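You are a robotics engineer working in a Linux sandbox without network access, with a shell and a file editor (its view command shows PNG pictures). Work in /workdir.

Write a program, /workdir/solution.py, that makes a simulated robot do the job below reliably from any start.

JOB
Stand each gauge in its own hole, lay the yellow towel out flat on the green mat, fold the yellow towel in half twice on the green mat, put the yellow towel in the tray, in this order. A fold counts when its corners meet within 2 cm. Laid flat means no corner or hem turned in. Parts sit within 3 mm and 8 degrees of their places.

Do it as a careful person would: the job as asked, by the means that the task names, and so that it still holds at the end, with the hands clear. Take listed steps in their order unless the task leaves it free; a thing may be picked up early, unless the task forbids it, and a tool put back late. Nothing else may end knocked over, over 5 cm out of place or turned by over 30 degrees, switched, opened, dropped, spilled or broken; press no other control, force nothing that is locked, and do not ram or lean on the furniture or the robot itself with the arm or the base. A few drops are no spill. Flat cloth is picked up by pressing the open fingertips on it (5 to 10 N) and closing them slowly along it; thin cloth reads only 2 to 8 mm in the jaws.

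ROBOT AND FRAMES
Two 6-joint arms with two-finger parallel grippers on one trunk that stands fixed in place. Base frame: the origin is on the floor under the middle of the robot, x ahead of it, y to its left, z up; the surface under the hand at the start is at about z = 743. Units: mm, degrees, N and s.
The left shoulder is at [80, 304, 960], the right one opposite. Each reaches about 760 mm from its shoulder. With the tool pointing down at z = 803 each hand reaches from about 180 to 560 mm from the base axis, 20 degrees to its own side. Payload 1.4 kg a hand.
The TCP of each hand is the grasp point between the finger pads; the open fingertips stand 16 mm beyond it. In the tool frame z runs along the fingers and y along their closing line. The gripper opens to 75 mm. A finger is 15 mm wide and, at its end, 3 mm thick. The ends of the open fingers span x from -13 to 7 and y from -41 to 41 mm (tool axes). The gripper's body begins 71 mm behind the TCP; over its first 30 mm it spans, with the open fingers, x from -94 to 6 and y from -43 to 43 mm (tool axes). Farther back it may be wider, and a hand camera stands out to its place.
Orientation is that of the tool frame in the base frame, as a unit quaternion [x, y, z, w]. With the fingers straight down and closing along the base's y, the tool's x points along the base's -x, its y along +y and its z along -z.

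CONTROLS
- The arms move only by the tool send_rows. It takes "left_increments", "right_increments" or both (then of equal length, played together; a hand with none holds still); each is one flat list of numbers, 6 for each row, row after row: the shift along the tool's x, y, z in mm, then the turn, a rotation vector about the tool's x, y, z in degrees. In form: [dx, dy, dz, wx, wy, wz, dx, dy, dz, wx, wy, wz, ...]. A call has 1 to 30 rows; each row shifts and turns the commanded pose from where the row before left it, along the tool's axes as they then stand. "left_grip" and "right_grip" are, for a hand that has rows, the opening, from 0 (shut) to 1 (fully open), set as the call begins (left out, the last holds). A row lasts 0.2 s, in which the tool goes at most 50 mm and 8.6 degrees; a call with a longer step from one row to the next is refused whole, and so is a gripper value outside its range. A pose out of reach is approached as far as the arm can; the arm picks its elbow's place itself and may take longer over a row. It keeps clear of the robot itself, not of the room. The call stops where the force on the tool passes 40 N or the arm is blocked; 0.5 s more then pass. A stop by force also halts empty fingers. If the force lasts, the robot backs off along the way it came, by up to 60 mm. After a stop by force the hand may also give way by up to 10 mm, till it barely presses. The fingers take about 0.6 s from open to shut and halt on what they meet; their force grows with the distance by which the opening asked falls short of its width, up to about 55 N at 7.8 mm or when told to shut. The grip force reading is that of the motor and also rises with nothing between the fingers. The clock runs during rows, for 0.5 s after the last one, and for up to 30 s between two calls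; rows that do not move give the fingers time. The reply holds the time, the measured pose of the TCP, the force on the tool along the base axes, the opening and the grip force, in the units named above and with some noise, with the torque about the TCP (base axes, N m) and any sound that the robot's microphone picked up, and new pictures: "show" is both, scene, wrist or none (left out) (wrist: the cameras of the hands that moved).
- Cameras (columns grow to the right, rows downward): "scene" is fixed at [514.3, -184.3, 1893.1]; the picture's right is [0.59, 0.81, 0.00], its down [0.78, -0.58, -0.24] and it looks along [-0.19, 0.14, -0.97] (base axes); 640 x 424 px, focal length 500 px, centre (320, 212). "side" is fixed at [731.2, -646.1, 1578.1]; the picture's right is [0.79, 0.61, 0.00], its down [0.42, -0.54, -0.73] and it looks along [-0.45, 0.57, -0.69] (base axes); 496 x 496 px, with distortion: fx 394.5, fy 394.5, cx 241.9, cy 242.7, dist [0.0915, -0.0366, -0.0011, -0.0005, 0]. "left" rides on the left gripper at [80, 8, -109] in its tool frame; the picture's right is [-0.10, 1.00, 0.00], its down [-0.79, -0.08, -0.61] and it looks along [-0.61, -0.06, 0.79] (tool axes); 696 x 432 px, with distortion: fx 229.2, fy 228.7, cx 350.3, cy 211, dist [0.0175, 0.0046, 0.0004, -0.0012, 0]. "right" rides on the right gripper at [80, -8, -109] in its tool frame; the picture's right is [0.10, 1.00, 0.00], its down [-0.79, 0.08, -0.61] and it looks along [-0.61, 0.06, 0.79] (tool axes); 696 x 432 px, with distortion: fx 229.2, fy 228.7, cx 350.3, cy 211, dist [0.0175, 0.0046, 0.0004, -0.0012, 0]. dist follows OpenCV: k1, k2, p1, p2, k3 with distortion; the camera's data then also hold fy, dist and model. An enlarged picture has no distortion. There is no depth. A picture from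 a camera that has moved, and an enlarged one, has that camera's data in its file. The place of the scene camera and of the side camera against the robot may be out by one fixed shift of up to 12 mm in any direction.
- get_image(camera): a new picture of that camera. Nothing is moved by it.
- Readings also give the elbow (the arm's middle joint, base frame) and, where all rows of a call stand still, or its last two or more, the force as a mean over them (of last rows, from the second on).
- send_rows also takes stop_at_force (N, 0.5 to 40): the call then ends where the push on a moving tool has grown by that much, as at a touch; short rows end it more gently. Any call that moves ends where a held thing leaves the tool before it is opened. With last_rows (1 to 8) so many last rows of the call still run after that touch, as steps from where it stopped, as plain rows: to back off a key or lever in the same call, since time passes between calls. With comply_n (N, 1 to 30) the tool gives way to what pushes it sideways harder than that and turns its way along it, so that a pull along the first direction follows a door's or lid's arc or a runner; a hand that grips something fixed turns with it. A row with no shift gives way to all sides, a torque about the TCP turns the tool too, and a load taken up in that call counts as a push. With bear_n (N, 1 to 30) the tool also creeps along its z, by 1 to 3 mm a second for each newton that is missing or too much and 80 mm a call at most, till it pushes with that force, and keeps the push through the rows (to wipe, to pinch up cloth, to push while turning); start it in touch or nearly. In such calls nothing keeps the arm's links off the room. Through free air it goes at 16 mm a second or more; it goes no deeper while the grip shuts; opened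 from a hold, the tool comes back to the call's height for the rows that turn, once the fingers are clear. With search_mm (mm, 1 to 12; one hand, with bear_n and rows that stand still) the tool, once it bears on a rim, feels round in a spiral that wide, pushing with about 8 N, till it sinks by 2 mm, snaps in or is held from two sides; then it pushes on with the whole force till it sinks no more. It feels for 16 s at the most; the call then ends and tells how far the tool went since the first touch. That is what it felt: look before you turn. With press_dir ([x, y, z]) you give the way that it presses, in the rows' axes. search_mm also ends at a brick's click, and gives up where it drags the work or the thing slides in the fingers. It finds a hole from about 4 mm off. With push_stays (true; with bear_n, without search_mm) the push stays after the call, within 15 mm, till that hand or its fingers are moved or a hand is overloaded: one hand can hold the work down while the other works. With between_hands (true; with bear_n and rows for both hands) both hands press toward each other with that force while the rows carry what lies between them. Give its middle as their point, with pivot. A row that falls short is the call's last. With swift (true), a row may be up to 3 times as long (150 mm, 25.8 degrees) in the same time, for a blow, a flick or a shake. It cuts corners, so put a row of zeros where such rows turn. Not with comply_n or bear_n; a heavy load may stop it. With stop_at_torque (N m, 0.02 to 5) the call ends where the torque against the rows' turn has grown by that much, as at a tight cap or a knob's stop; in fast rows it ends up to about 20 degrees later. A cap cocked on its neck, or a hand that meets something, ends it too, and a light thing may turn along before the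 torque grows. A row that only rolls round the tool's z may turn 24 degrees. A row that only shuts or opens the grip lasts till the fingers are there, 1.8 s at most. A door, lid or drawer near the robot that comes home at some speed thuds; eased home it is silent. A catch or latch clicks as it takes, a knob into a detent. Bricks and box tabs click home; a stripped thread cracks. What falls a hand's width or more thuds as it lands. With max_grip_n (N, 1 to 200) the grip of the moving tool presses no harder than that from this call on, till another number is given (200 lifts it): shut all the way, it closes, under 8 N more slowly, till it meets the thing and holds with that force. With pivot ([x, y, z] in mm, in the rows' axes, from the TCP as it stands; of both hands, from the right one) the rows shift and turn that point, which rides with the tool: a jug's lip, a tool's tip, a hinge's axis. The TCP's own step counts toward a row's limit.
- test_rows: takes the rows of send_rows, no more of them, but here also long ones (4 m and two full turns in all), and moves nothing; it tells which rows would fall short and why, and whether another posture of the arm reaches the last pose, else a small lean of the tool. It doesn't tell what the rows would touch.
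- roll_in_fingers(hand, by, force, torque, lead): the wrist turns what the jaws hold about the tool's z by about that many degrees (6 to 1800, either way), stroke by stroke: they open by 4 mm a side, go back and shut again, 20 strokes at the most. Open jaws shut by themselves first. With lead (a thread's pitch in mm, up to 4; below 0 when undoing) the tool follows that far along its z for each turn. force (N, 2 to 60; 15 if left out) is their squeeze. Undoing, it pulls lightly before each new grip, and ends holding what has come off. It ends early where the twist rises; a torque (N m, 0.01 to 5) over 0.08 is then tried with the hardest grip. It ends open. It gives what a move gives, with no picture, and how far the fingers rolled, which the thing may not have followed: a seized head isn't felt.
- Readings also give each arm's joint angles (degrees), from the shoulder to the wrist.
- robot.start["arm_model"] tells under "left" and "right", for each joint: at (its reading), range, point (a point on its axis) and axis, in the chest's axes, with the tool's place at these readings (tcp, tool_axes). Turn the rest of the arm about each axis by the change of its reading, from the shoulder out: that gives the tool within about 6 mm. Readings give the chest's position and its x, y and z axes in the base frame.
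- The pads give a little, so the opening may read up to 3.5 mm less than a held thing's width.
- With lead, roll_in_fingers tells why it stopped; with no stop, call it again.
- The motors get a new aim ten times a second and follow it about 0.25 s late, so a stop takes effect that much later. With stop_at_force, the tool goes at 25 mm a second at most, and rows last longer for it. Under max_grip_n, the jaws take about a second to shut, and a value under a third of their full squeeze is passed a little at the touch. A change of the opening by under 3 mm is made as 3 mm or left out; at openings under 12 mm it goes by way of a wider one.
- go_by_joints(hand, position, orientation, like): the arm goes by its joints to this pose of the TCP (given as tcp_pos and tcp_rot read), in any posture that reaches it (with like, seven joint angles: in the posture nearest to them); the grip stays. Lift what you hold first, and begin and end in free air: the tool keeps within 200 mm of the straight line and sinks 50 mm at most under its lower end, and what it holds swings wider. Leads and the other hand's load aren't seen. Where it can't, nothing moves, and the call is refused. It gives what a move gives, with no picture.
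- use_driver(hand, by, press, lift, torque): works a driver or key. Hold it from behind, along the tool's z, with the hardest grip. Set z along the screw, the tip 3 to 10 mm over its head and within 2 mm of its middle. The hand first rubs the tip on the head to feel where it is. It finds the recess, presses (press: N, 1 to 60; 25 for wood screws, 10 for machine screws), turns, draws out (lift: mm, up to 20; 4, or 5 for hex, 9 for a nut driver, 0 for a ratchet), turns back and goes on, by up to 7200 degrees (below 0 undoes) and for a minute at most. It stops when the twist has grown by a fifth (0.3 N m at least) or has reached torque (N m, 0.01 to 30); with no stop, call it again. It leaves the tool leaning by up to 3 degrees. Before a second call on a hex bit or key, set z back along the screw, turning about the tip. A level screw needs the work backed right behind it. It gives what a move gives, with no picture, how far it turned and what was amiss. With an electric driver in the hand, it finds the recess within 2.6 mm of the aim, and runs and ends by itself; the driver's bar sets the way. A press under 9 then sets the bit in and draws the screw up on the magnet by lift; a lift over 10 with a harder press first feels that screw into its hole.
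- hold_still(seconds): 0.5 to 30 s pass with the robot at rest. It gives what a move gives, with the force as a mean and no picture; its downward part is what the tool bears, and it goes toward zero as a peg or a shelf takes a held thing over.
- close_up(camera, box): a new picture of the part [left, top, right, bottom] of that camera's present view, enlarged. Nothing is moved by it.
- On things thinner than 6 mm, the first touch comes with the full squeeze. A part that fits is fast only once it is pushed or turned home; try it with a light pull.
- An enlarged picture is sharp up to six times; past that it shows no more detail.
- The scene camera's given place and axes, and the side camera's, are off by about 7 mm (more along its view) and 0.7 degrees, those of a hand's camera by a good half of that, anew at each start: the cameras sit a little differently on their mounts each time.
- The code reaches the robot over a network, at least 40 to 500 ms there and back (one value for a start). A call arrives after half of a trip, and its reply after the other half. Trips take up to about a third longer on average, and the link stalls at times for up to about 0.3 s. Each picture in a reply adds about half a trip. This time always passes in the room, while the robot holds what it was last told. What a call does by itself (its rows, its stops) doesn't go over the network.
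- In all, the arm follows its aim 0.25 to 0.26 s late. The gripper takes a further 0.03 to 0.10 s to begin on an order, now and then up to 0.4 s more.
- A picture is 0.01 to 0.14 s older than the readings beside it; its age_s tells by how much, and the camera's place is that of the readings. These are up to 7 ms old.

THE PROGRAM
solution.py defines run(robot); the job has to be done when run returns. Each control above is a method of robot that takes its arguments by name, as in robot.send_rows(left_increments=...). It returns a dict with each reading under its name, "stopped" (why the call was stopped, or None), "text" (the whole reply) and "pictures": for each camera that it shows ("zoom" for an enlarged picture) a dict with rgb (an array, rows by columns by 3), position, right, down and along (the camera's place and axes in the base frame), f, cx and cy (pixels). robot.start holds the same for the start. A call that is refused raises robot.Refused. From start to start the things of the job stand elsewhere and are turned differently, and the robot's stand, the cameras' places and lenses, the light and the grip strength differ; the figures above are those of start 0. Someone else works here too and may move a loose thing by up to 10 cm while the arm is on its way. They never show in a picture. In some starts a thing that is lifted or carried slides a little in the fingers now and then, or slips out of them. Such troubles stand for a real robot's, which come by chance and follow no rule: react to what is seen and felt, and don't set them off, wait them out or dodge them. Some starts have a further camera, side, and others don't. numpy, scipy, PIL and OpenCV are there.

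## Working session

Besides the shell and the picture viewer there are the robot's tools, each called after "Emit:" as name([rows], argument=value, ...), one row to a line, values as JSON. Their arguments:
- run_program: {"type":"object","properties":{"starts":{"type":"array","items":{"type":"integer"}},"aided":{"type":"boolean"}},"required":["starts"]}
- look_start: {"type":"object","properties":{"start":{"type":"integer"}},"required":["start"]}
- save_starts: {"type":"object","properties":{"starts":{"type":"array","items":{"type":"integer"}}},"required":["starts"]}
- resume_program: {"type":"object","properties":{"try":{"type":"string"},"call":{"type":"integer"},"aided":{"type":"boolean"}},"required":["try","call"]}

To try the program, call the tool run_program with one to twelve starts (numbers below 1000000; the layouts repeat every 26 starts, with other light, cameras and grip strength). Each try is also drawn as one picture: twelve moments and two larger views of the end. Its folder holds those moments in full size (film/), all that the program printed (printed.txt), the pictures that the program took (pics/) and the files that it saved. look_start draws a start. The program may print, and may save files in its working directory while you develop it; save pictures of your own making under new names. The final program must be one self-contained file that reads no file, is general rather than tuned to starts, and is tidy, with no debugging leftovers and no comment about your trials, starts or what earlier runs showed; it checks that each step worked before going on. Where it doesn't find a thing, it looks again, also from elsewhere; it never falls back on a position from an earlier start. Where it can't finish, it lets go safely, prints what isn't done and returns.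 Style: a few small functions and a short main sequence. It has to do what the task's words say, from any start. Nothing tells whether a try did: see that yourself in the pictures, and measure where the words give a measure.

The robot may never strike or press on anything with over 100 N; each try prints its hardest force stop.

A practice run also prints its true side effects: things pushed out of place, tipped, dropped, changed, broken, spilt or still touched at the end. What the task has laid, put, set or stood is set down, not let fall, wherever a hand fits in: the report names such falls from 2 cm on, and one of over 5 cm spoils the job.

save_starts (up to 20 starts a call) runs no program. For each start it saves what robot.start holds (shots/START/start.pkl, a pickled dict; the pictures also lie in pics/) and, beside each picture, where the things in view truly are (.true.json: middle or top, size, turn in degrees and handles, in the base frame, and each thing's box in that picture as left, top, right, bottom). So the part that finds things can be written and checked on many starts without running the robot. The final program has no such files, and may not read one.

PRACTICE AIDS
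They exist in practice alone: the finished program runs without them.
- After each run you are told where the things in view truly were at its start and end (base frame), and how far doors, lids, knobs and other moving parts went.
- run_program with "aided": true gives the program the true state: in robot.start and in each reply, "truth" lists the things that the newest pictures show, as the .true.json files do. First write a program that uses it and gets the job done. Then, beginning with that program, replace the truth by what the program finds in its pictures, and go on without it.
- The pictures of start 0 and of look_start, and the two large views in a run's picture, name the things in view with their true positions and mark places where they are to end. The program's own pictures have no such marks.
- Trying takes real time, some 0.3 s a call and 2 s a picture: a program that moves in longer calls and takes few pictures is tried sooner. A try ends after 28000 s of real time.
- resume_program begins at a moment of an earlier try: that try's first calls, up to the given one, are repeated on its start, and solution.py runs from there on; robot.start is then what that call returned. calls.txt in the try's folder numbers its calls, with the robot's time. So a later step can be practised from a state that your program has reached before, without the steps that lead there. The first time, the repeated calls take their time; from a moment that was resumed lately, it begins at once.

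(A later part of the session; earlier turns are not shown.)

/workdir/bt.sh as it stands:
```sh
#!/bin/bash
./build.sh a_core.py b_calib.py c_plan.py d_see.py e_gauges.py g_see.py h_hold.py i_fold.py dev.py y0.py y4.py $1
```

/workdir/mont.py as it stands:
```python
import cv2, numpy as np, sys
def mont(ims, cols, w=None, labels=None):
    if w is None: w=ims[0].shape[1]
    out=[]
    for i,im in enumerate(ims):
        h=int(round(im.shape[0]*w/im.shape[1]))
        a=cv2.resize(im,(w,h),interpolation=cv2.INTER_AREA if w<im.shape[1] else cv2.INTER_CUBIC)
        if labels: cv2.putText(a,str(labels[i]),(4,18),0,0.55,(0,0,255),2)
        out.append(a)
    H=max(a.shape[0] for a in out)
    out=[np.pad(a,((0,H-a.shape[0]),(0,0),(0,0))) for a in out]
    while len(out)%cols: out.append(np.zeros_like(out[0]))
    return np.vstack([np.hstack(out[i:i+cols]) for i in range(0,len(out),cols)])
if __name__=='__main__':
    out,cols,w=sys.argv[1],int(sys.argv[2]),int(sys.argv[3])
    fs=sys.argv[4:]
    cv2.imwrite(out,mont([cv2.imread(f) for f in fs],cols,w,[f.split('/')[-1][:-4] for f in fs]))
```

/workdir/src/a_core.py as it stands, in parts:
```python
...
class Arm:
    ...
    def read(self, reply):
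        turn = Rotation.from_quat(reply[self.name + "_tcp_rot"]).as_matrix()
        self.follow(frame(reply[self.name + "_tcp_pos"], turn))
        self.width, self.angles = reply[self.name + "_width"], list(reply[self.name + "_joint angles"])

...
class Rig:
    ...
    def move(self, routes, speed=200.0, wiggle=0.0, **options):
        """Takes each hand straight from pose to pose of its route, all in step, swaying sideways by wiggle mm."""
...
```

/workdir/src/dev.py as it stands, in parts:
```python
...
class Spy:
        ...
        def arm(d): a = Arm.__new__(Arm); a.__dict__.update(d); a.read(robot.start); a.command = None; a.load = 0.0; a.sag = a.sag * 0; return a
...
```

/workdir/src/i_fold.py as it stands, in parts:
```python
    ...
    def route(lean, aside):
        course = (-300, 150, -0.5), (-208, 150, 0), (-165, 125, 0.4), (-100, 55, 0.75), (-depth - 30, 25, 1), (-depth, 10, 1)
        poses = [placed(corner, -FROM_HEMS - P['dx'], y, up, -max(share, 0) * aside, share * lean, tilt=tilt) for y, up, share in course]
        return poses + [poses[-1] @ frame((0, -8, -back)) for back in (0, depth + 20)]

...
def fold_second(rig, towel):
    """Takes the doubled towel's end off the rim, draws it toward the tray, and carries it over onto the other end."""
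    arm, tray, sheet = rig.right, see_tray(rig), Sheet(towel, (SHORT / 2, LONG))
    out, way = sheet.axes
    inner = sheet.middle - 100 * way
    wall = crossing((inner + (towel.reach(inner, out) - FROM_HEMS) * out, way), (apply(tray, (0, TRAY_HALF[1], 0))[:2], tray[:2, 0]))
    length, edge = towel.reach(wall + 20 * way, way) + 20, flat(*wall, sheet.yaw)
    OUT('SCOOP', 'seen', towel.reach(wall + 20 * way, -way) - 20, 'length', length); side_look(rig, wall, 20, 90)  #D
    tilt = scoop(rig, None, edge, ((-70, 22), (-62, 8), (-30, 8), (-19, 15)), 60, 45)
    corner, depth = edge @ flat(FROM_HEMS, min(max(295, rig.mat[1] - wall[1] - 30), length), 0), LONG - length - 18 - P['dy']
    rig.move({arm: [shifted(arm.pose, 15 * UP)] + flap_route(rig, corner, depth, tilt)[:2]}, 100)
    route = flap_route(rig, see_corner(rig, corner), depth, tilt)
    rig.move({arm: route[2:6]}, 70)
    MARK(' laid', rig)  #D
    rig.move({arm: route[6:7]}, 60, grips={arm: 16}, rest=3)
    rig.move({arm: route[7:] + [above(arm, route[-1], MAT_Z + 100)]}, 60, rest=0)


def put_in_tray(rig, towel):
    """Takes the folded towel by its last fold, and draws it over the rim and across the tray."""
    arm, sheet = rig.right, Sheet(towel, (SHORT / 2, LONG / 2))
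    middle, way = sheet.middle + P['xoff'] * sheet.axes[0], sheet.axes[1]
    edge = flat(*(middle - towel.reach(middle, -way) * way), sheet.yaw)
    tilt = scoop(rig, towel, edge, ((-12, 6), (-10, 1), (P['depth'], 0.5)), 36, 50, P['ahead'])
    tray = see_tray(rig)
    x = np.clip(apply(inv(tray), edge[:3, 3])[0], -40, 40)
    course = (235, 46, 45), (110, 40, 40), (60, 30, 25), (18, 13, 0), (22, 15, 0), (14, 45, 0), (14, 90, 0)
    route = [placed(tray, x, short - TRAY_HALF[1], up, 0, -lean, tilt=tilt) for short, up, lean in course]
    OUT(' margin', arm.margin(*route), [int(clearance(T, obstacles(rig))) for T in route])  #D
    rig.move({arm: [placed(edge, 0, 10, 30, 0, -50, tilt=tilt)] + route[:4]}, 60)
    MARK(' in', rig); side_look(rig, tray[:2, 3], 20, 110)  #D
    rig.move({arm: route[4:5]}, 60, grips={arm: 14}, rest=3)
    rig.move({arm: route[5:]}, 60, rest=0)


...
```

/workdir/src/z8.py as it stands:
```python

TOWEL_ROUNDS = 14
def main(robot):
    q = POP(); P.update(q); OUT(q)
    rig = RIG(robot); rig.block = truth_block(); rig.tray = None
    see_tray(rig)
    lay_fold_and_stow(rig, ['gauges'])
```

```bash
cd /workdir && cat src/a_core.py src/c_plan.py
```

```text
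from itertools import permutations, product

import cv2
import numpy as np
from scipy import ndimage
from scipy.optimize import least_squares, linear_sum_assignment
from scipy.spatial.transform import Rotation

TABLE_Z, MAT_Z, MAT_HALF = 740.0, 743.0, 260.0
UP = np.array([0.0, 0.0, 1.0])


class Failed(Exception):
    """A step could not be done."""


# ---------------------------------------------------------------- geometry

def rot(x=0.0, y=0.0, z=0.0):
    return cv2.Rodrigues(np.radians([x, y, z]).astype(float))[0]


def rotvec(R):
    """Rotation vector in degrees, exact for tiny turns too."""
    v = np.array([R[2, 1] - R[1, 2], R[0, 2] - R[2, 0], R[1, 0] - R[0, 1]]) / 2
    if np.trace(R) > 2.99:
        return np.degrees(v * (1 + v @ v / 6))
    return np.degrees(cv2.Rodrigues(R)[0].ravel())


def frame(p=(0, 0, 0), R=None):
    T = np.eye(4)
    T[:3, 3] = p
    T[:3, :3] = np.eye(3) if R is None else R
    return T


def twist(x):
    return frame(x[:3], rot(*x[3:6]))


def flat(x, y, yaw, z=0.0):
    return frame((x, y, z), rot(z=yaw))


def inv(T):
    return frame(-T[:3, :3].T @ T[:3, 3], T[:3, :3].T)


def apply(T, points):
    return np.asarray(points, float) @ T[:3, :3].T + T[:3, 3]


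def shifted(T, by):
    return frame(T[:3, 3] + by, T[:3, :3])


def blend(A, B, t):
    turn = rot(*(t * rotvec(A[:3, :3].T @ B[:3, :3])))
    return frame(A[:3, 3] + t * (B[:3, 3] - A[:3, 3]), A[:3, :3] @ turn)


def unit(v):
    return v / (np.linalg.norm(v, axis=-1, keepdims=True) + 1e-12)


def dist(a, b):
    return np.linalg.norm(np.subtract(a, b), axis=-1)


def heading(v):
    return np.degrees(np.arctan2(v[1], v[0]))


def toward(angle):
    return np.array([np.cos(np.radians(angle)), np.sin(np.radians(angle))])


def wrap(angle):
    return (angle + 180) % 360 - 180


def tool(p, yaw=0.0, tilt=0.0):
    """Tool pose with level jaws, the fingers leaning by tilt from straight down toward yaw."""
    return frame(p, rot(z=yaw) @ rot(y=-tilt) @ np.diag([-1.0, 1.0, -1.0]))


# ---------------------------------------------------------------- cameras

class View:
    """A picture with the pose of its camera."""

    def __init__(self, pic):
        self.rgb = pic["rgb"]
        u, _, vt = np.linalg.svd(np.array([pic["right"], pic["down"], pic["along"]]).T)
        self.pose = self.read = frame(pic["position"], u @ vt)
        self.f = pic["f"]
        self.K = np.array([[self.f, 0, pic["cx"]], [0, pic.get("fy", self.f), pic["cy"]], [0, 0, 1.0]])
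        self.dist = np.array(pic.get("dist", np.zeros(5)), float)

    @property
    def eye(self):
        return self.pose[:3, 3]

    def pixels(self, points, pose=None):
        p = apply(inv(self.pose if pose is None else pose), points)
        x, y = p[..., 0] / np.maximum(p[..., 2], 1), p[..., 1] / np.maximum(p[..., 2], 1)
        k1, k2, p1, p2, k3 = self.dist
        r = np.minimum(x * x + y * y, 6.0)
        g = 1 + r * (k1 + r * (k2 + r * k3))
        u, v = x * g + 2 * p1 * x * y + p2 * (r + 2 * x * x), y * g + p1 * (r + 2 * y * y) + 2 * p2 * x * y
        return np.stack([self.f * u + self.K[0, 2] - 0.5, self.K[1, 1] * v + self.K[1, 2] - 0.5], -1)

    def rays(self, pixels):
        """Unit rays in the camera's own axes."""
        n = cv2.undistortPoints(np.asarray(pixels, float).reshape(-1, 1, 2) + 0.5, self.K, self.dist).reshape(-1, 2)
        return unit(np.c_[n, np.ones(len(n))])

    def on_level(self, pixels, z):
        d = self.rays(pixels) @ self.pose[:3, :3].T
        return self.eye + d * ((z - self.eye[2]) / np.minimum(d[:, 2], -1e-3))[:, None]

    def shows(self, pixels, margin=0):
        size = np.array(self.rgb.shape[1::-1])
        return ((pixels >= margin) & (pixels <= size - 1 - margin)).all(-1)

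    def from_above(self, image, centre, half, z, step):
        """The image laid onto a level plane: columns along x, rows along y."""
        g = np.arange(-half, half, step)
        x, y = np.meshgrid(g + centre[0], g + centre[1])
        m = self.pixels(np.dstack([x, y, np.full_like(x, z)])).astype(np.float32)
        return cv2.remap(image, m[..., 0], m[..., 1], cv2.INTER_LINEAR)


def sample(image, pixels):
    return ndimage.map_coordinates(image, [pixels[..., 1], pixels[..., 0]], order=1, mode="nearest")


class Colours:
    """Masks of the things' colours in a picture."""

    def __init__(self, rgb, blur=0.8):
        r, g, b = cv2.GaussianBlur(rgb.astype(np.float32), (0, 0), blur).transpose(2, 0, 1)
        self.light = (r + g + b) / 3
        total = r + g + b + 15
        self.greenness, self.warmth = (g - (r + b) / 2) / total, (r - b) / total
        self.redness, self.yellowness = (r - g) / total, (g - b) / total
        self.green = (self.greenness > 0.04) & (self.redness < -0.04)
        self.red = (self.redness > 0.22) & (self.yellowness < 0.08)
        self.yellow = (self.yellowness > 0.15) & (self.redness > 0)
        self.oak = (self.warmth > 0.06) & (self.yellowness > 0.015) & (self.redness > 0) & ~self.red & ~self.yellow


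def blobs(mask, least):
    """The connected parts of a mask, the largest first."""
    _, labels, stats, _ = cv2.connectedComponentsWithStats(mask.astype(np.uint8))
    order = 1 + np.argsort(-stats[1:, cv2.CC_STAT_AREA])
    return [labels == i for i in order if stats[i, cv2.CC_STAT_AREA] >= least]


def outline(mask):
    contours, _ = cv2.findContours(mask.astype(np.uint8), cv2.RETR_EXTERNAL, cv2.CHAIN_APPROX_NONE)
    return max(contours, key=cv2.contourArea)[:, 0].astype(float)


def find_edges(field, pixels, normals, reach):
    """Where the field falls most steeply along each normal: the pixels, and by how much it falls."""
    s = np.arange(-reach - 1, reach + 1.01, 0.25)
    values = sample(field, pixels[:, None] + s[:, None] * normals[:, None])
    fall = values[:, :-8] - values[:, 8:]
    near = np.abs(np.arange(fall.shape[1]) - fall.argmax(1)[:, None]) < 7
    weight = np.clip(fall - 0.6 * fall.max(1, keepdims=True), 0, None) * near
    return pixels + normals * (weight @ s[4:-4] / (weight.sum(1) + 1e-9))[:, None], fall.max(1)


# ---------------------------------------------------------------- arms

SHOULDER_OUT, UPPER_ARM, FOREARM, WRIST_DROP, ELBOW_STRAIGHT = 20.0, 264.0, 252.3, 74.0, 13.76
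WRIST_IN_TOOL = np.array([-44.0, 0.0, -166.3])
JOINT_LOW = np.array([-140.0, -80.0, 29.0, -86.0, -86.0, -116.0])
JOINT_HIGH = np.array([140.0, 115.0, 170.0, 86.0, 86.0, 116.0])
PLAY = np.array([0.165, 0, 0, 0, 0, 0])  # degrees by which a joint trails its motor
SOFTNESS = np.array([0.72, 0.72, 0.72, 5.7, 5.7, 5.7])  # degrees for each N m
BEAM = (flat(50, 0, 0), (112, 432), 0, 885)
# Balls (x, y, z, radius) in the tool frame that cover the fingers, the gripper's body, the wrist and the camera.
HAND = np.array([(x, side * y, z, r) for side in (1, -1) for x, y, z, r in (
    (3, 14, 12, 5), (-9, 14, 12, 5), (-5, 16, -5, 11), (-10, 20, -35, 16), (-15, 30, -75, 22), (-65, 25, -90, 30))]
    + [(-44, 0, -130, 40), (-44, 0, -166, 45), (30, 4, -109, 10), (55, 6, -109, 8), (80, 8, -109, 17)], float)


def clearance(T, things, balls=HAND):
    """The least gap between the hand and the things, each an upright rounded box: (place, half size, radius, top)."""
    centres, gaps = apply(T, balls[:, :3]), []
    for place, half, radius, top in things:
        out = np.linalg.norm(np.maximum(np.abs(apply(inv(place), centres)[:, :2]) - half, 0), axis=1) - radius
        gaps.append(np.hypot(np.maximum(out, 0), np.maximum(centres[:, 2] - top, 0)))
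    return (np.array(gaps) - balls[:, 3]).min()


class Arm:
    """Kinematics of one arm. Its errors: six joint offsets, a shift of its base, and the seat of its camera."""

    def __init__(self, name, start):
        self.name = name
        self.side = 1 if name == "left" else -1
        points = np.add(start["arm_model"][name]["point"], start["chest position"])
        self.base = np.r_[points[0, :2], points[1, 2]]
        self.errors, self.command, self.held, self.load, self.sag = np.zeros(15), None, None, 0.0, np.zeros(6)
        self.usual, self.lately, self.run, self.q = np.zeros((2, 6)), np.zeros((2, 6)), np.zeros(6), np.zeros(6)
        self.read(start)
        self.mount = inv(self.forward(self.motors)) @ View(start["pictures"][name]).read

    def read(self, reply):
        turn = Rotation.from_quat(reply[self.name + "_tcp_rot"]).as_matrix()
        self.follow(frame(reply[self.name + "_tcp_pos"], turn))
        self.width, self.angles = reply[self.name + "_width"], list(reply[self.name + "_joint angles"])

    def follow(self, T):
        """Takes in the tool's pose as the motors tell it."""
        self.motors = self.solve(T)
        self.q = np.clip(self.q, self.motors - PLAY, self.motors + PLAY)

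    def forward(self, q):
        a, b, c = np.radians([q[1], q[1] + q[2] - ELBOW_STRAIGHT, q[1] + q[2] + q[3] - 180])
        out = SHOULDER_OUT + UPPER_ARM * np.sin(a) + FOREARM * np.sin(b) - WRIST_DROP * np.sin(c)
        up = UPPER_ARM * np.cos(a) + FOREARM * np.cos(b) - WRIST_DROP * np.cos(c)
        R = rot(z=q[0]) @ rot(y=np.degrees(c)) @ rot(x=q[4]) @ rot(z=q[5]) @ np.diag([-1.0, 1.0, -1.0])
        return frame(self.base + np.r_[out * toward(q[0]), up] - R @ WRIST_IN_TOOL, R)

    def solve(self, T):
        wrist = apply(T, WRIST_IN_TOOL) - self.base
        M = rot(z=-heading(wrist)) @ T[:3, :3] @ np.diag([-1.0, 1.0, -1.0])
        pitch = np.arctan2(M[0, 2], M[2, 2])
        out = np.hypot(*wrist[:2]) - SHOULDER_OUT + WRIST_DROP * np.sin(pitch)
        up = wrist[2] + WRIST_DROP * np.cos(pitch)
        cosine = (out ** 2 + up ** 2 - UPPER_ARM ** 2 - FOREARM ** 2) / (2 * UPPER_ARM * FOREARM)
        bend = np.arccos(np.clip(cosine, -1, 1))
        lift = np.arctan2(out, up) - np.arctan2(FOREARM * np.sin(bend), UPPER_ARM + FOREARM * np.cos(bend))
        q = np.degrees([0, lift, bend, pitch - lift - bend, -np.arcsin(np.clip(M[1, 2], -1, 1)),
                        np.arctan2(M[1, 0], M[1, 1])])
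        return q + [heading(wrist), 0, ELBOW_STRAIGHT - 100 * max(cosine - 1, 0), 180 - ELBOW_STRAIGHT, 0, 0]

    def true_pose(self, q, errors):
        return shifted(self.forward(q + errors[:6]), errors[6:9])

    def true_camera(self, q, errors):
        return self.true_pose(q, errors) @ self.mount @ twist(errors[9:])

    @property
    def pose(self):
        return self.true_pose(self.q, self.errors)

    @property
    def at(self):
        return self.pose[:3, 3]

    def joints(self, T):
        return self.solve(shifted(T, -self.errors[6:9])) - self.errors[:6]

    def margin(self, *poses):
        """Degrees left to the nearest joint limit."""
        q = np.array([self.joints(T) for T in poses])
        return min((q - JOINT_LOW).min(), (JOINT_HIGH - q).min())

    def upright(self, p, yaw, least=0):
        """The pose at p with the least tilt that the arm takes with ease."""
        poses = [tool(p, yaw, tilt) for tilt in range(least, 95, 5)]
        return max(poses, key=lambda T: min(self.margin(T), 4))

    def bearing(self, p):
        return heading(np.subtract(p[:2], self.base[:2]))

    def lead(self, q, way):
        """Degrees by which each joint's aim has to lie ahead of it to move it that way (1 or -1)."""
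        out = dist(apply(self.forward(q), WRIST_IN_TOOL)[:2], self.base[:2]) / 500
        friction = np.array([0.42, 0.1 + 1.8 * out, 0.95, 1.25, 1.15, 0.8])
        return way * (friction + PLAY) - [0, 0.25, 0.2, 0.15, 0, 0] + np.where(way > 0, *(self.usual + self.lately))

    def aims(self, path):
        """Joint aims that make the joints follow the path in spite of their friction and the load."""
        aims, last, lead = [self.command], self.q, np.clip(self.command - self.sag - self.q, -4, 4)
        for q in np.clip(path, JOINT_LOW, JOINT_HIGH):
            way, share = np.where(q > last, 1, -1), np.minimum(np.abs(q - last) / 0.1, 1)
            self.lately = self.lately * np.exp(-np.abs(q - last) / 3)
            self.run = np.where(way * self.run > 0, self.run, self.run * (1 - share)) + q - last
            lead = lead + share * (self.lead(q, way) - lead)
            levers = np.degrees([self.forward(q + turn)[2, 3] - self.forward(q)[2, 3] for turn in np.eye(6)]) / 1000
            self.sag = SOFTNESS * levers * self.load
            aims.append(q + lead + self.sag)
            last = q
        self.command, self.q = aims[-1], last - self.run
        return aims

    def learn(self, before):
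        """After a free move, the joints that moved show how much lead they take."""
        way = np.where(self.run > 0, 1, -1)
        more = np.clip(self.command - self.sag - self.q - self.lead(self.q, way), -0.8, 0.8)
        sure = ((np.abs(self.q - before) > 0.15) | (more * way > 0)) & (np.abs(self.run) > 0.1)
        sure = np.array([way > 0, way < 0]) & sure
        self.lately = self.lately + sure * more
        lasting = 0.15 * sure * self.lately
        self.usual, self.lately = self.usual + lasting, self.lately - lasting


def steps_between(A, B, mm, degrees):
    return max(dist(A[:3, 3], B[:3, 3]) / mm, np.linalg.norm(rotvec(A[:3, :3].T @ B[:3, :3])) / degrees)


def eased(path):
    """The path from its second point on, slowing down at the end."""
    return path[1:-1] + [path[-1] + share * (path[-2] - path[-1]) for share in (0.4, 0.1, 0)]


def row(A, B):
    step = inv(A) @ B
    return [float(v) for v in np.r_[step[:3, 3], rotvec(step[:3, :3])]]


class Rig:
    """The robot: two arms, their cameras and the fixed cameras."""

    def __init__(self, robot):
        self.robot = robot
        self.left, self.right = self.arms = [Arm(name, robot.start) for name in ("left", "right")]
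        self.plain = {name: View(pic) for name, pic in robot.start["pictures"].items()}
        self.fixed = {name: view.read for name, view in self.plain.items() if name in ("scene", "side")}
        self.mat, self.tray, self.block = None, None, None

    def call(self, control, **arguments):
        reply = getattr(self.robot, control)(**arguments)
        for arm in self.arms:
            arm.read(reply)
        return reply

    def camera(self, name):
        arm = self.left if name == "left" else self.right
        return self.fixed[name] if name in self.fixed else arm.true_camera(arm.q, arm.errors)

    def look(self, camera, around=None, margin=8):
        """A picture; with points given, enlarged to the part that shows them."""
        if around is None:
            view = View(self.robot.get_image(camera=camera)["pictures"][camera])
        else:
            pixels = self.plain[camera].pixels(around, self.camera(camera))
            size = np.array(self.plain[camera].rgb.shape[1::-1])
            middle = np.clip((pixels.min(0) + pixels.max(0)) / 2, 0, size)
            half = np.maximum((pixels.max(0) - pixels.min(0)) / 2 + margin, size / 12)
            box = np.r_[np.maximum(middle - half, 0), np.minimum(middle + half, size)]
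            view = View(self.robot.close_up(camera=camera, box=[int(v) for v in box])["pictures"]["zoom"])
        for arm in self.arms:
            if arm.name == camera:
                arm.follow(view.read @ inv(arm.mount))
                view.q = arm.q
        view.pose = self.camera(camera)
        return view

    def take_command(self, arm):
        """Aims the arm at where it stands, so that the pose which the rows start from is known."""
        T, arm.command = arm.forward(arm.q + arm.sag), arm.q + arm.sag
        try:
            self.call("go_by_joints", hand=arm.name, position=T[:3, 3].tolist(), like=arm.angles,
                      orientation=Rotation.from_matrix(T[:3, :3]).as_quat().tolist())
        except self.robot.Refused as e:
            DEBUG('refused', e)

    def play(self, paths, grips=None, rest=2, pressing=False, **options):
        """Runs joint paths of equal length, one point a row."""
        for arm in paths:
            if arm.command is None:
                self.take_command(arm)
        if rest:
            paths = {arm: eased([arm.q] + path) for arm, path in paths.items()}
        before = {arm: arm.q for arm in paths}
        aims = {arm: arm.aims(path) for arm, path in paths.items()}
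        rows = {arm: [] for arm in paths}
        for k in range(len(next(iter(paths.values())))):
            ends = {arm: (arm.forward(q[k]), arm.forward(q[k + 1])) for arm, q in aims.items()}
            n = 1 + int(max(steps_between(A, B, 49, 8.4) for A, B in ends.values()))
            for arm, (A, B) in ends.items():
                rows[arm] += [row(blend(A, B, i / n), blend(A, B, (i + 1) / n)) for i in range(n)]
        for arm in paths:
            rows[arm] += [[0.0] * 6] * rest
        for arm, width in (grips or {}).items():
            options[arm.name + "_grip"] = float(np.clip(width / 75, 0, 1))
        for k in range(0, len(next(iter(rows.values()))), 30):
            part = {arm.name + "_increments": sum(r[k:k + 30], []) for arm, r in rows.items()}
            stopped = self.call("send_rows", **part, **options)["stopped"]
            if stopped:
                for arm in paths:
                    arm.command = None
                raise Failed(stopped)
        for arm, path in paths.items():
            DEBUG_MOVE(arm, paths[arm], rest, pressing)
        off = {arm: np.abs(arm.q - np.clip(path[-1], JOINT_LOW, JOINT_HIGH)).max() for arm, path in paths.items()}
        if max(off.values()) > 15:
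            DEBUG('held back', off.values())
            for arm in paths:
                arm.command = None
            raise Failed("an arm was held back")
        for arm in paths if rest and not pressing else ():
            if off[arm] < 2.5:
                arm.learn(before[arm])
            else:
                OUT('astray', arm.name, paths[arm][-1], arm.q - paths[arm][-1])
                arm.command = None

    def move(self, routes, speed=200.0, wiggle=0.0, **options):
        """Takes each hand straight from pose to pose of its route, all in step, swaying sideways by wiggle mm."""
        paths, last = {arm: [] for arm in routes}, {arm: arm.pose for arm in routes}
        for k in range(len(next(iter(routes.values())))):
            n = 1 + int(max(steps_between(last[arm], r[k], speed / 5, speed / 28) for arm, r in routes.items()))
            for arm, route in routes.items():
                paths[arm] += [arm.joints(blend(last[arm], route[k], (i + 1) / n)) for i in range(n)]
                last[arm] = route[k]
        for arm, path in paths.items():
            for k, q in enumerate(path[:-1]):
                q[0] += (-1) ** (k // 2) * np.degrees(wiggle / dist(arm.at[:2], arm.base[:2]))
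        self.play(paths, **options)

    def swing(self, goals, degrees=7.0, **options):
        """Takes the hands to their goals by turning each joint evenly, without dipping or nearing the robot's beam."""
        turns = {arm: arm.joints(T) - arm.q for arm, T in goals.items()}
        shares = np.linspace(0, 1, 2 + int(np.abs(list(turns.values())).max() / degrees))[1:]
        paths = {arm: [] for arm in goals}
        for arm, goal in goals.items():
            gap = min(30, clearance(arm.pose, [BEAM]), clearance(goal, [BEAM]))
            for t in shares:
                T = arm.true_pose(arm.q + t * turns[arm], arm.errors)
                dip = (1 - t) * arm.at[2] + t * goal[2, 3] - T[2, 3]
                lifts = [shifted(T, (max(dip, 0) + lift) * UP) for lift in range(0, 100, 10)]
                paths[arm].append(arm.joints(next((T for T in lifts if clearance(T, [BEAM]) > gap - 1), lifts[-1])))
        self.play(paths, **options)

    def settle(self, goals, within=1.5, tries=3):
        """Takes out what is left of the hands' errors after a move."""
        for _ in range(tries):
            off = {arm: [T] for arm, T in goals.items() if steps_between(arm.pose, T, within, within * 0.7) > 1}
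            if off:
                self.move(off, 60, rest=1)

    def grip(self, widths, rows=4, **options):
        """Sets the jaws while the hands stand still."""
        still = {arm.name + "_increments": [0.0] * 6 * rows for arm in widths}
        grips = {arm.name + "_grip": float(np.clip(w / 75, 0, 1)) for arm, w in widths.items() if w is not None}
        reply = self.call("send_rows", **still, **grips, **options)
        for arm in widths if reply["stopped"] else ():
            arm.command, arm.load, arm.sag = None, 0.0, np.zeros(6)
        return reply


# ---------------------------------------------------------------- the block and the gauges

HOLES = {40: (-48, 25), 36: (2, 25), 32: (50, 25), 28: (-58, -24), 24: (-17, -24), 20: (22, -24), 16: (59, -24)}
BLOCK_HALF, BLOCK_TOP, HOLE_DEPTH = np.array([80.0, 53.0]), 770.0, 18.0
GAUGE_HEIGHT, STEEL_HEIGHT, HANDLE_RADIUS, GRIP_HEIGHT = 62.0, 23.0, 7.5, 52.0
```

```bash
cd /workdir && cat src/g_see.py; cat o.sh s2.py
```

```text
# ---------------------------------------------------------------- seeing the towel and the tray

LONG, SHORT, CLOTH_Z = 396.0, 276.0, MAT_Z + 1
TRAY_HALF, TRAY_FLOOR, TRAY_RIM = np.array([133.5, 103.5]), 744.0, 770.0


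def normal(v):
    return np.stack([-v[..., 1], v[..., 0]], -1)


def cross(a, b):
    return (normal(a) * b).sum(-1)


def angle_between(a, b):
    return np.degrees(np.arctan2(cross(a, b), (a * b).sum(-1)))


def level(points, z):
    return np.concatenate([points, np.full(np.shape(points)[:-1] + (1,), z)], -1)


def fit_line(points):
    """A point of the line that best fits the points, its direction from the first to the last, and their scatter."""
    middle = points.mean(0)
    along = np.linalg.svd(points - middle, full_matrices=False)[2][0]
    return middle, along * np.sign(along @ (points[-1] - points[0]) + 1e-9), cross(along, points - middle).std()


def crossing(a, b):
    return a[0] + a[1] * cross(b[0] - a[0], b[1]) / (cross(a[1], b[1]) + 1e-9)


def towel_mask(rgb):
    colours = Colours(rgb)
    warm = cv2.morphologyEx(np.uint8(colours.warmth > 0.1), cv2.MORPH_CLOSE, np.ones((7, 7), np.uint8))
    parts = blobs(warm & (colours.warmth > 0.02) & ~colours.red, 30)
    best = max(parts, key=lambda part: colours.yellow[part].sum(), default=None)
    return best if best is not None and colours.yellow[best].mean() > 0.3 else None


class Corner:
    """A corner of the towel's outline, and how much it looks like one of the towel's own that lies flat."""

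    def __init__(self, towel, index):
        self.index, rim = index, np.roll(towel.rim, -index, axis=0)
        lines = fit_line(rim[4:32]), fit_line(rim[-4:-32:-1])
        sides = [line[1] for line in lines]
        blunt = dist(crossing(*lines), rim[np.arange(-6, 7)]).min()
        self.at, self.inward = crossing(*lines) if blunt < 3 else rim[0], unit(sum(sides))
        near = [self.at + a * sides[0] + b * sides[1] for a in range(5, 50, 3) for b in range(5, 55 - a, 3)]
        shade, slope = towel.shading(np.array(near))
        flaws = abs(angle_between(*sides) - 90), blunt, max(line[2] for line in lines), shade.std(), slope.max()
        self.worth = 4 - np.minimum(np.multiply(flaws, (0.1, 0.5, 1.5, 10, 25)), 3).sum()


class Towel:
    """The towel's outline on the mat, anticlockwise in steps of a millimetre, with its shading and its corners."""

    def __init__(self, camera, view, mask):
        self.camera, self.view, rim = camera, view, view.on_level(outline(mask), CLOTH_Z)[:, :2]
        rim = ndimage.gaussian_filter1d(rim, 1.5, axis=0, mode="wrap")
        area = cross(rim, np.roll(rim, -1, axis=0)).sum() / 2
        rim = rim[::int(np.sign(area))]
        length = np.r_[0, np.cumsum(dist(rim[1:], rim[:-1]))]
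        self.rim = np.c_[[np.interp(np.arange(length[-1]), length, part) for part in rim.T]].T
        self.open = abs(area) / (LONG * SHORT)
        self.middle = view.on_level(np.argwhere(mask).mean(0)[::-1], CLOTH_Z)[0, :2]
        scale = view.f / dist(view.eye, level(self.middle, CLOTH_Z))
        self.shade = np.log(cv2.GaussianBlur(view.rgb[..., 0].astype(np.float32), (0, 0), 1.3 * scale) + 10)
        self.slope = np.hypot(*np.gradient(self.shade)) * scale
        bend = self.bend(14)
        peaks = np.flatnonzero((bend > 40) & (bend == ndimage.maximum_filter1d(bend, 31, mode="wrap")))
        self.corners = [Corner(self, index) for index in peaks]

    def bend(self, reach):
        return angle_between(self.rim - np.roll(self.rim, reach, axis=0), np.roll(self.rim, -reach, axis=0) - self.rim)

    def shading(self, points):
        pixels = self.view.pixels(level(points, CLOTH_Z))
        return sample(self.shade, pixels), sample(self.slope, pixels)

    def edge(self, a, b):
        """The length of the outline from one corner on to another, and its sharpest bend between them."""
        length = (b.index - a.index) % len(self.rim)
        return length, np.abs(np.roll(self.bend(10), -a.index)[18:max(length - 18, 19)]).max()

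    def reach(self, p, way):
        """How far it is that way from a point within the outline to the outline."""
        ahead, aside = (self.rim - p) @ way, cross(way, self.rim - p)
        met = ahead[(ahead > 0) & (np.abs(aside) < 8)]
        return np.median(met) if len(met) else 0.0

    def width(self, p, way):
        return self.reach(p, way) + self.reach(p, -way)

    def has_moved(self, rig):
        """Whether cloth now shows outside the outline. The arms may hide some of it."""
        view = rig.look(self.camera, level(self.rim, CLOTH_Z), 30)
        before = np.zeros(view.rgb.shape[:2], np.uint8)
        cv2.fillPoly(before, [np.int32(view.pixels(level(self.rim, CLOTH_Z)))], 1)
        scale = view.f / dist(view.eye, level(self.middle, CLOTH_Z))
        outside = ndimage.distance_transform_edt(before == 0) > 5 * scale
        return (Colours(view.rgb).yellow & outside).sum() > 300 * scale ** 2


class Sheet:
    """The rectangle of a given size that best fits the towel's outline, and how far the outline falls short of it."""

    def __init__(self, towel, size):
        def outside(x):
            return (np.abs(apply(inv(flat(*x)), level(towel.rim[::3], 0))[:, :2]) - half).max(1)

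        half, signs = np.divide(size, 2), np.array([(-1, -1), (1, -1), (1, 1), (-1, 1)])
        middle, sides, angle = cv2.minAreaRect(towel.rim.astype(np.float32))
        angle = (angle + 90 * ((sides[0] > sides[1]) != (size[0] > size[1])) + 90) % 180 - 90
        x = robust_fit(lambda x: outside(x) * np.where(outside(x) > 0, 2, 1), np.r_[middle, angle], (10, 4))
        self.middle, self.yaw, self.off, self.axes = x[:2], x[2], outside(x), rot(z=x[2])[:2, :2].T
        self.corners, self.outward = self.middle + signs * half @ self.axes, unit(signs @ self.axes)
        ends = (towel.rim @ self.outward.T).argmax(0)
        self.tips = towel.rim[ends]
        self.short = ((self.corners - self.tips) * self.outward).sum(1)
        rims = [np.roll(towel.rim, -end, axis=0) for end in ends]
        self.blunt = np.array([dist(crossing(fit_line(rim[22:70]), fit_line(rim[-22:-70:-1])), rim).min() for rim in rims])


def see_towel(rig):
    """Parks the arms and looks at the towel."""
    rig.swing({arm: parked(arm) for arm in rig.arms})
    table = rectangle((MAT_HALF + 100, MAT_HALF + 260), MAT_Z) + np.r_[rig.mat[0], rig.mat[1] - 100, 0]
    for camera in list(rig.fixed) * 2:
        view = rig.look(camera, table)
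        mask = towel_mask(view.rgb)
        if mask is not None:
            view = rig.look(camera, view.on_level(outline(mask), CLOTH_Z))
            mask = towel_mask(view.rgb)
        if mask is not None:
            towel = Towel(camera, view, mask)
            KEEP('towel', view); TRUE_TOWEL(towel)  #D
            return towel
    raise Failed("the towel was not found")


def find_tray(rig, view):
    """The likeliest pose of the tray, after the share of its rim that shows there as a thin bright line."""
    around, half, step = rig.mat[:2] + (-60, -400), 340, 2
    plan = view.from_above(np.log(Colours(view.rgb, 0.5).light + 10), around, half, TRAY_RIM, step)
    soft = cv2.GaussianBlur(plan, (0, 0), 1)
    ridge = np.clip((soft - cv2.morphologyEx(soft, cv2.MORPH_OPEN, np.ones((7, 7)))) / 0.1, 0, 1)
    options = []
    for yaw in range(-40, 41, 2):
        rim = np.zeros((181, 181), np.float32)
        cv2.polylines(rim, [np.int32(apply(flat(0, 0, yaw), rectangle(TRAY_HALF, 0))[:, :2] / step + 90.5)], True, 1)
        _, share, _, at = cv2.minMaxLoc(cv2.filter2D(ridge, -1, rim / rim.sum(), borderType=cv2.BORDER_CONSTANT))
        options.append((share, flat(*(around - half + np.multiply(at, step)), yaw)))
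    return max(options, key=first)


def see_tray(rig):
    """Looks for the tray with one camera after another. If the arm hides it, its last pose is kept."""
    for camera in list(rig.fixed) + ["right"]:
        view = rig.look(camera)
        share, tray = find_tray(rig, view)
        KEEP('tray', view); OUT('tray', camera, share, tray[:2, 3], heading(tray[:, 0]), TRUE_TRAY(tray))  #D
        if share > 0.35:
            rig.tray = tray
            break
    if rig.tray is None:
        raise Failed("the tray was not found")
    return rig.tray


def first(option):
    return option[0]
#!/bin/bash
for n in "$@"; do for r in runs/${n}_*; do echo $r; grep -v -e '] tray' -e TOWEL -e '] *sheet' $r/out.txt | sed 's/^\[[^]]*\] *//; s/, /,/g; s/  */ /g' | cut -c1-170; done; done
from lib import *
use('a_core.py','dev.py')
from mont import mont
import glob
ims=[];lab=[]
sel=eval(sys.argv[1])
for n in sys.argv[2:]:
  for run in sorted(glob.glob('runs/%s_*'%n)):
    A=LOAD(run)
    for tag,k in sel:
        L=[l for l in A if l[0]==tag]; tag,t,th,T=L[min(k,len(L)-1)]
        ims.append([v for v in th if isinstance(v,View)][0].rgb[:,:,::-1]);lab.append('%s %s %s'%(run[5:],tag,th[0] if isinstance(th[0],str) else ''))
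cv2.imwrite('v/a.png',mont(ims,len(sel) if 2<len(sel)<5 else 3 if len(sel)>4 else 4,360,lab))
```

Emit:
resume_program(try="110_start8", call=123, aided=true)

```text
start 8: the program ran to its end; ended at 291 s after 26 calls; force stops 0; side effects: shop towel is still touched; picture: runs/111_start8/film.png
truly, at the start (base frame, mm): oak block middle [532.0, 297.0, 755.0], turned -72.0 degrees; sixteen millimetre gauge middle [416.0, 358.0, 771.0], turned -154.0 degrees; twenty millimetre gauge middle [356.0, 326.0, 771.0], turned -8.0 degrees; twenty-four millimetre gauge middle [359.0, 259.0, 771.0], turned -20.0 degrees; twenty-eight millimetre gauge middle [295.0, 363.0, 771.0], turned 137.0 degrees; thirty-two millimetre gauge middle [416.0, 302.0, 771.0], turned 71.0 degrees; thirty-six millimetre gauge middle [380.0, 416.0, 771.0], turned 33.0 degrees; forty millimetre gauge middle [601.0, 451.0, 771.0], turned -25.0 degrees; yellow towel middle [364.0, -148.0, 764.0], its own corners [[345.0, -200.0, 744.0], [413.0, -244.0, 757.0], [444.0, -191.0, 744.0], [337.0, 3.0, 744.0]], 27% lying open; green mat top [505.0, -50.0, 743.0], turned -90.0 degrees; tray top [420.0, -435.0, 744.0], turned -90.0 degrees
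truly, at the end (base frame, mm): oak block middle [532.0, 297.0, 755.0], turned -72.0 degrees; sixteen millimetre gauge middle [416.0, 358.0, 771.0], turned -154.0 degrees; twenty millimetre gauge middle [356.0, 326.0, 771.0], turned -8.0 degrees; twenty-four millimetre gauge middle [359.0, 259.0, 771.0], turned -20.0 degrees; twenty-eight millimetre gauge middle [295.0, 363.0, 771.0], turned 137.0 degrees; thirty-two millimetre gauge middle [416.0, 302.0, 771.0], turned 71.0 degrees; thirty-six millimetre gauge middle [380.0, 416.0, 771.0], turned 33.0 degrees; forty millimetre gauge middle [601.0, 451.0, 771.0], turned -25.0 degrees; yellow towel middle [175.0, -543.0, 906.0], its own corners [[209.0, -612.0, 833.0], [210.0, -607.0, 830.0], [204.0, -599.0, 812.0], [200.0, -601.0, 817.0]], 7% lying open; green mat top [505.0, -50.0, 743.0], turned -90.0 degrees; tray top [420.0, -435.0, 744.0], turned -90.0 degrees; tray middle [420.0, -435.0, 755.0], turned -90.0 degrees
real 115 cpu 2
```

```bash
cd /workdir && ./o.sh 111 && python s2.py "[('hang',0),('hang',1),('hang',2)]" 111
```

```text
runs/111_start8
{'stage': 2,'once': 1}
FOLDED (138.0,198.0) [3.6 7.6 1.5 1.7] 14
truly max 15 [[0,0,3],[0,0,5],[9,-8,11],[7,-2,12]] [412 -15] 
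DONE fold 2
easiest right 0 6
glide [-2.5 3. 0. ] [0. 0. 0.] -0.25
clamped max 14 [[0,0,3],[0,0,5],[9,-7,10],[7,-2,12]] [412 -15] 13.6
tip [ 0.6 45.1 13.9]
margin 8.83 [11,46,25,-5,-1,17,62]
in max 20 [[0,0,4],[0,0,6],[4,-18,11],[3,-14,13]] [ 469 -353] 13.6
END [-361.2 -347.9] [-223. -88.3]
```

View /workdir/v/a.png

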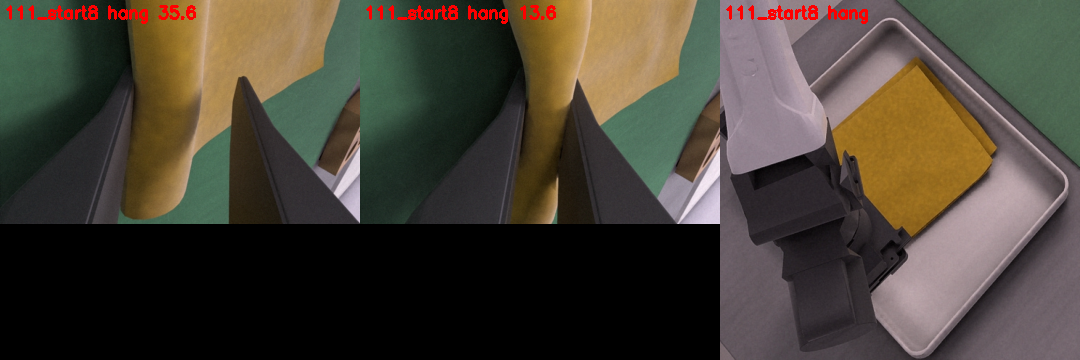

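```bash
cd /workdir && python - <<'E'
import re
s=open('src/i_fold.py').read()
s=s.replace("course = (235, 46, 45), (110, 40, 40), (60, 30, 25), (18, 13, 0), (22, 15, 0), (14, 45, 0), (14, 90, 0)","course = (235, 46, 45), (110, 40, 40), (60, 30, 25), (18, 13, 0), (24, 15, 0), (18, 45, 0), (14, 90, 0)")
s=s.replace("rig.move({arm: route[4:5]}, 60, grips={arm: 14}, rest=3)","rig.move({arm: route[4:5]}, 60, grips={arm: arm.width + 13}, rest=3)")
s=s.replace("grips={arm: 16}, rest=3)","grips={arm: arm.width + 13}, rest=3)")
open('src/i_fold.py','w').write(s)
E
./bt.sh z8.py; printf "dict(stage=2,once=1)\ndict(once=1)\ndict(once=1)\n" > queue.txt
```

```text
(no output)
```

Emit:
resume_program(try="110_start8", call=123, aided=true)

```text
start 8: the program ran to its end; ended at 291 s after 26 calls; force stops 0; side effects: none; picture: runs/112_start8/film.png
truly, at the start (base frame, mm): oak block middle [532.0, 297.0, 755.0], turned -72.0 degrees; sixteen millimetre gauge middle [416.0, 358.0, 771.0], turned -154.0 degrees; twenty millimetre gauge middle [356.0, 326.0, 771.0], turned -8.0 degrees; twenty-four millimetre gauge middle [359.0, 259.0, 771.0], turned -20.0 degrees; twenty-eight millimetre gauge middle [295.0, 363.0, 771.0], turned 137.0 degrees; thirty-two millimetre gauge middle [416.0, 302.0, 771.0], turned 71.0 degrees; thirty-six millimetre gauge middle [380.0, 416.0, 771.0], turned 33.0 degrees; forty millimetre gauge middle [601.0, 451.0, 771.0], turned -25.0 degrees; yellow towel middle [364.0, -148.0, 764.0], its own corners [[345.0, -200.0, 744.0], [413.0, -244.0, 757.0], [444.0, -191.0, 744.0], [337.0, 3.0, 744.0]], 27% lying open; green mat top [505.0, -50.0, 743.0], turned -90.0 degrees; tray top [420.0, -435.0, 744.0], turned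 -90.0 degrees
truly, at the end (base frame, mm): oak block middle [532.0, 297.0, 755.0], turned -72.0 degrees; sixteen millimetre gauge middle [416.0, 358.0, 771.0], turned -154.0 degrees; twenty millimetre gauge middle [356.0, 326.0, 771.0], turned -8.0 degrees; twenty-four millimetre gauge middle [359.0, 259.0, 771.0], turned -20.0 degrees; twenty-eight millimetre gauge middle [295.0, 363.0, 771.0], turned 137.0 degrees; thirty-two millimetre gauge middle [416.0, 302.0, 771.0], turned 71.0 degrees; thirty-six millimetre gauge middle [380.0, 416.0, 771.0], turned 33.0 degrees; forty millimetre gauge middle [601.0, 451.0, 771.0], turned -25.0 degrees; yellow towel middle [393.0, -441.0, 748.0], its own corners [[466.0, -361.0, 757.0], [468.0, -365.0, 755.0], [458.0, -347.0, 751.0], [457.0, -347.0, 749.0]], 27% lying open; green mat top [505.0, -50.0, 743.0], turned -90.0 degrees; tray top [420.0, -435.0, 744.0], turned -90.0 degrees; tray middle [420.0, -435.0, 755.0], turned -90.0 degrees
real 95 cpu 2
```

Emit:
resume_program(try="054_start5", call=67, aided=true)

```text
start 5: the program ran to its end; ended at 278 s after 66 calls; force stops 0; side effects: none; picture: runs/113_start5/film.png
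truly, at the start (base frame, mm): oak block middle [611.0, 345.0, 755.0], turned 42.0 degrees; sixteen millimetre gauge middle [448.0, 433.0, 771.0], turned -42.0 degrees; twenty millimetre gauge middle [328.0, 221.0, 771.0], turned 70.0 degrees; twenty-four millimetre gauge middle [300.0, 270.0, 771.0], turned -142.0 degrees; twenty-eight millimetre gauge middle [396.0, 407.0, 771.0], turned -97.0 degrees; thirty-two millimetre gauge middle [401.0, 265.0, 771.0], turned -100.0 degrees; thirty-six millimetre gauge middle [371.0, 339.0, 771.0], turned 86.0 degrees; forty millimetre gauge middle [374.0, 499.0, 771.0], turned -69.0 degrees; yellow towel middle [331.0, -192.0, 763.0], its own corners [[317.0, -240.0, 744.0], [427.0, -219.0, 773.0], [438.0, -172.0, 744.0], [235.0, -97.0, 743.0]], 27% lying open; green mat top [505.0, -50.0, 743.0], turned -90.0 degrees; tray top [420.0, -435.0, 744.0], turned -90.0 degrees; tray middle [420.0, -435.0, 755.0], turned -90.0 degrees
truly, at the end (base frame, mm): oak block middle [611.0, 345.0, 755.0], turned 42.0 degrees; sixteen millimetre gauge middle [448.0, 433.0, 771.0], turned -42.0 degrees; twenty millimetre gauge middle [328.0, 221.0, 771.0], turned 70.0 degrees; twenty-four millimetre gauge middle [300.0, 270.0, 771.0], turned -142.0 degrees; twenty-eight millimetre gauge middle [396.0, 407.0, 771.0], turned -97.0 degrees; thirty-two millimetre gauge middle [401.0, 265.0, 771.0], turned -100.0 degrees; thirty-six millimetre gauge middle [371.0, 339.0, 771.0], turned 86.0 degrees; forty millimetre gauge middle [374.0, 499.0, 771.0], turned -69.0 degrees; yellow towel middle [407.0, -444.0, 748.0], its own corners [[471.0, -361.0, 756.0], [472.0, -361.0, 754.0], [474.0, -355.0, 753.0], [473.0, -353.0, 753.0]], 26%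 lying open; green mat top [505.0, -50.0, 743.0], turned -90.0 degrees; tray top [420.0, -435.0, 744.0], turned -90.0 degrees; tray middle [420.0, -435.0, 755.0], turned -90.0 degrees
real 335 cpu 4
```

```bash
cd /workdir && ./o.sh 112 113
```

```text
runs/112_start8
{'stage': 2,'once': 1}
FOLDED (138.0,198.0) [3.7 7.6 1.6 1.7] 14
truly max 15 [[0,0,3],[0,0,5],[9,-8,11],[7,-2,12]] [412 -15] 
DONE fold 2
easiest right 0 6
glide [-2.4 3.1 0. ] [0. 0. 0.] -0.25
clamped max 14 [[0,0,3],[0,0,5],[8,-7,11],[7,-2,12]] [412 -14] 13.3
tip [ 0.7 45.5 14.2]
margin 12.36 [11,46,25,-5,-1,17,62]
in max 21 [[0,0,5],[0,0,7],[5,-20,11],[4,-15,13]] [ 457 -348] 13.6
END [-103.9 -117.5] [51.6 86.9]
runs/113_start5
{'once': 1}
DONE FLAT
easiest left (0,-90) 6
easiest right (0,-90) 6
pinch left 2.6 [-0.2 0.7] [ 1.1 1.6 -1.2] tilt 0
pinch right 2.6 [-0.5 -1.8] [ 1.3 -1.4 -0.7] tilt 0
on mat {'10': (1,[1,-1,1]),'32': (5,[-4,4,-1])} [2.4,2.6]
FOLDED (138.0,396.0) [ 6.1 1.4 1.1 -5.4] 16
truly max 379 [[-1,1,9],[1,-1,10],[4,-376,20],[3,-377,26]] [400 32] 
DONE fold 1
SCOOP seen 28.77 length 364.46
easiest right 20 6
glide [-0.4 0.3 0. ] [0. 0. 0.] -0.69
clamped max 378 [[-1,1,9],[1,-1,10],[2,-376,27],[-2,-376,30]] [400 32] 11.7
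tip [ 0.7 4.4 40.1]
easiest right (50,0) 6
corner [-5.2 11. ] 15.82 true [[-5,-2],[-7,0]]
easiest right (50,0) 6
laid max 11 [[-1,1,9],[1,-1,9],[-4,-6,14],[-4,-3,18]] [413 -20] 2.6
FOLDED (138.0,198.0) [5.4 3.6 1.4 1.9] 13
truly max 6 [[0,1,8],[0,-1,8],[-1,-3,10],[-3,-3,11]] [414 -19] 
DONE fold 2
easiest right 0 6
glide [-0.6 2.8 0. ] [0. 0. 0.] -0.18
clamped max 5 [[0,1,8],[0,-1,8],[-1,-3,10],[-3,-2,11]] [414 -19] 13.0
tip [-1.5 45. 15. ]
margin 4.88 [11,46,25,-5,-1,17,62]
in max 8 [[0,1,9],[0,-1,9],[-3,-6,10],[-4,-6,12]] [ 473 -354] 11.7
END [ -94.7 -115.1] [59.1 89.6]
```

```bash
cd /workdir && python s2.py "[('towel',1),('towel',2),('towel',9),('hang',5)]" 113 112
```

```text
(no output)
```

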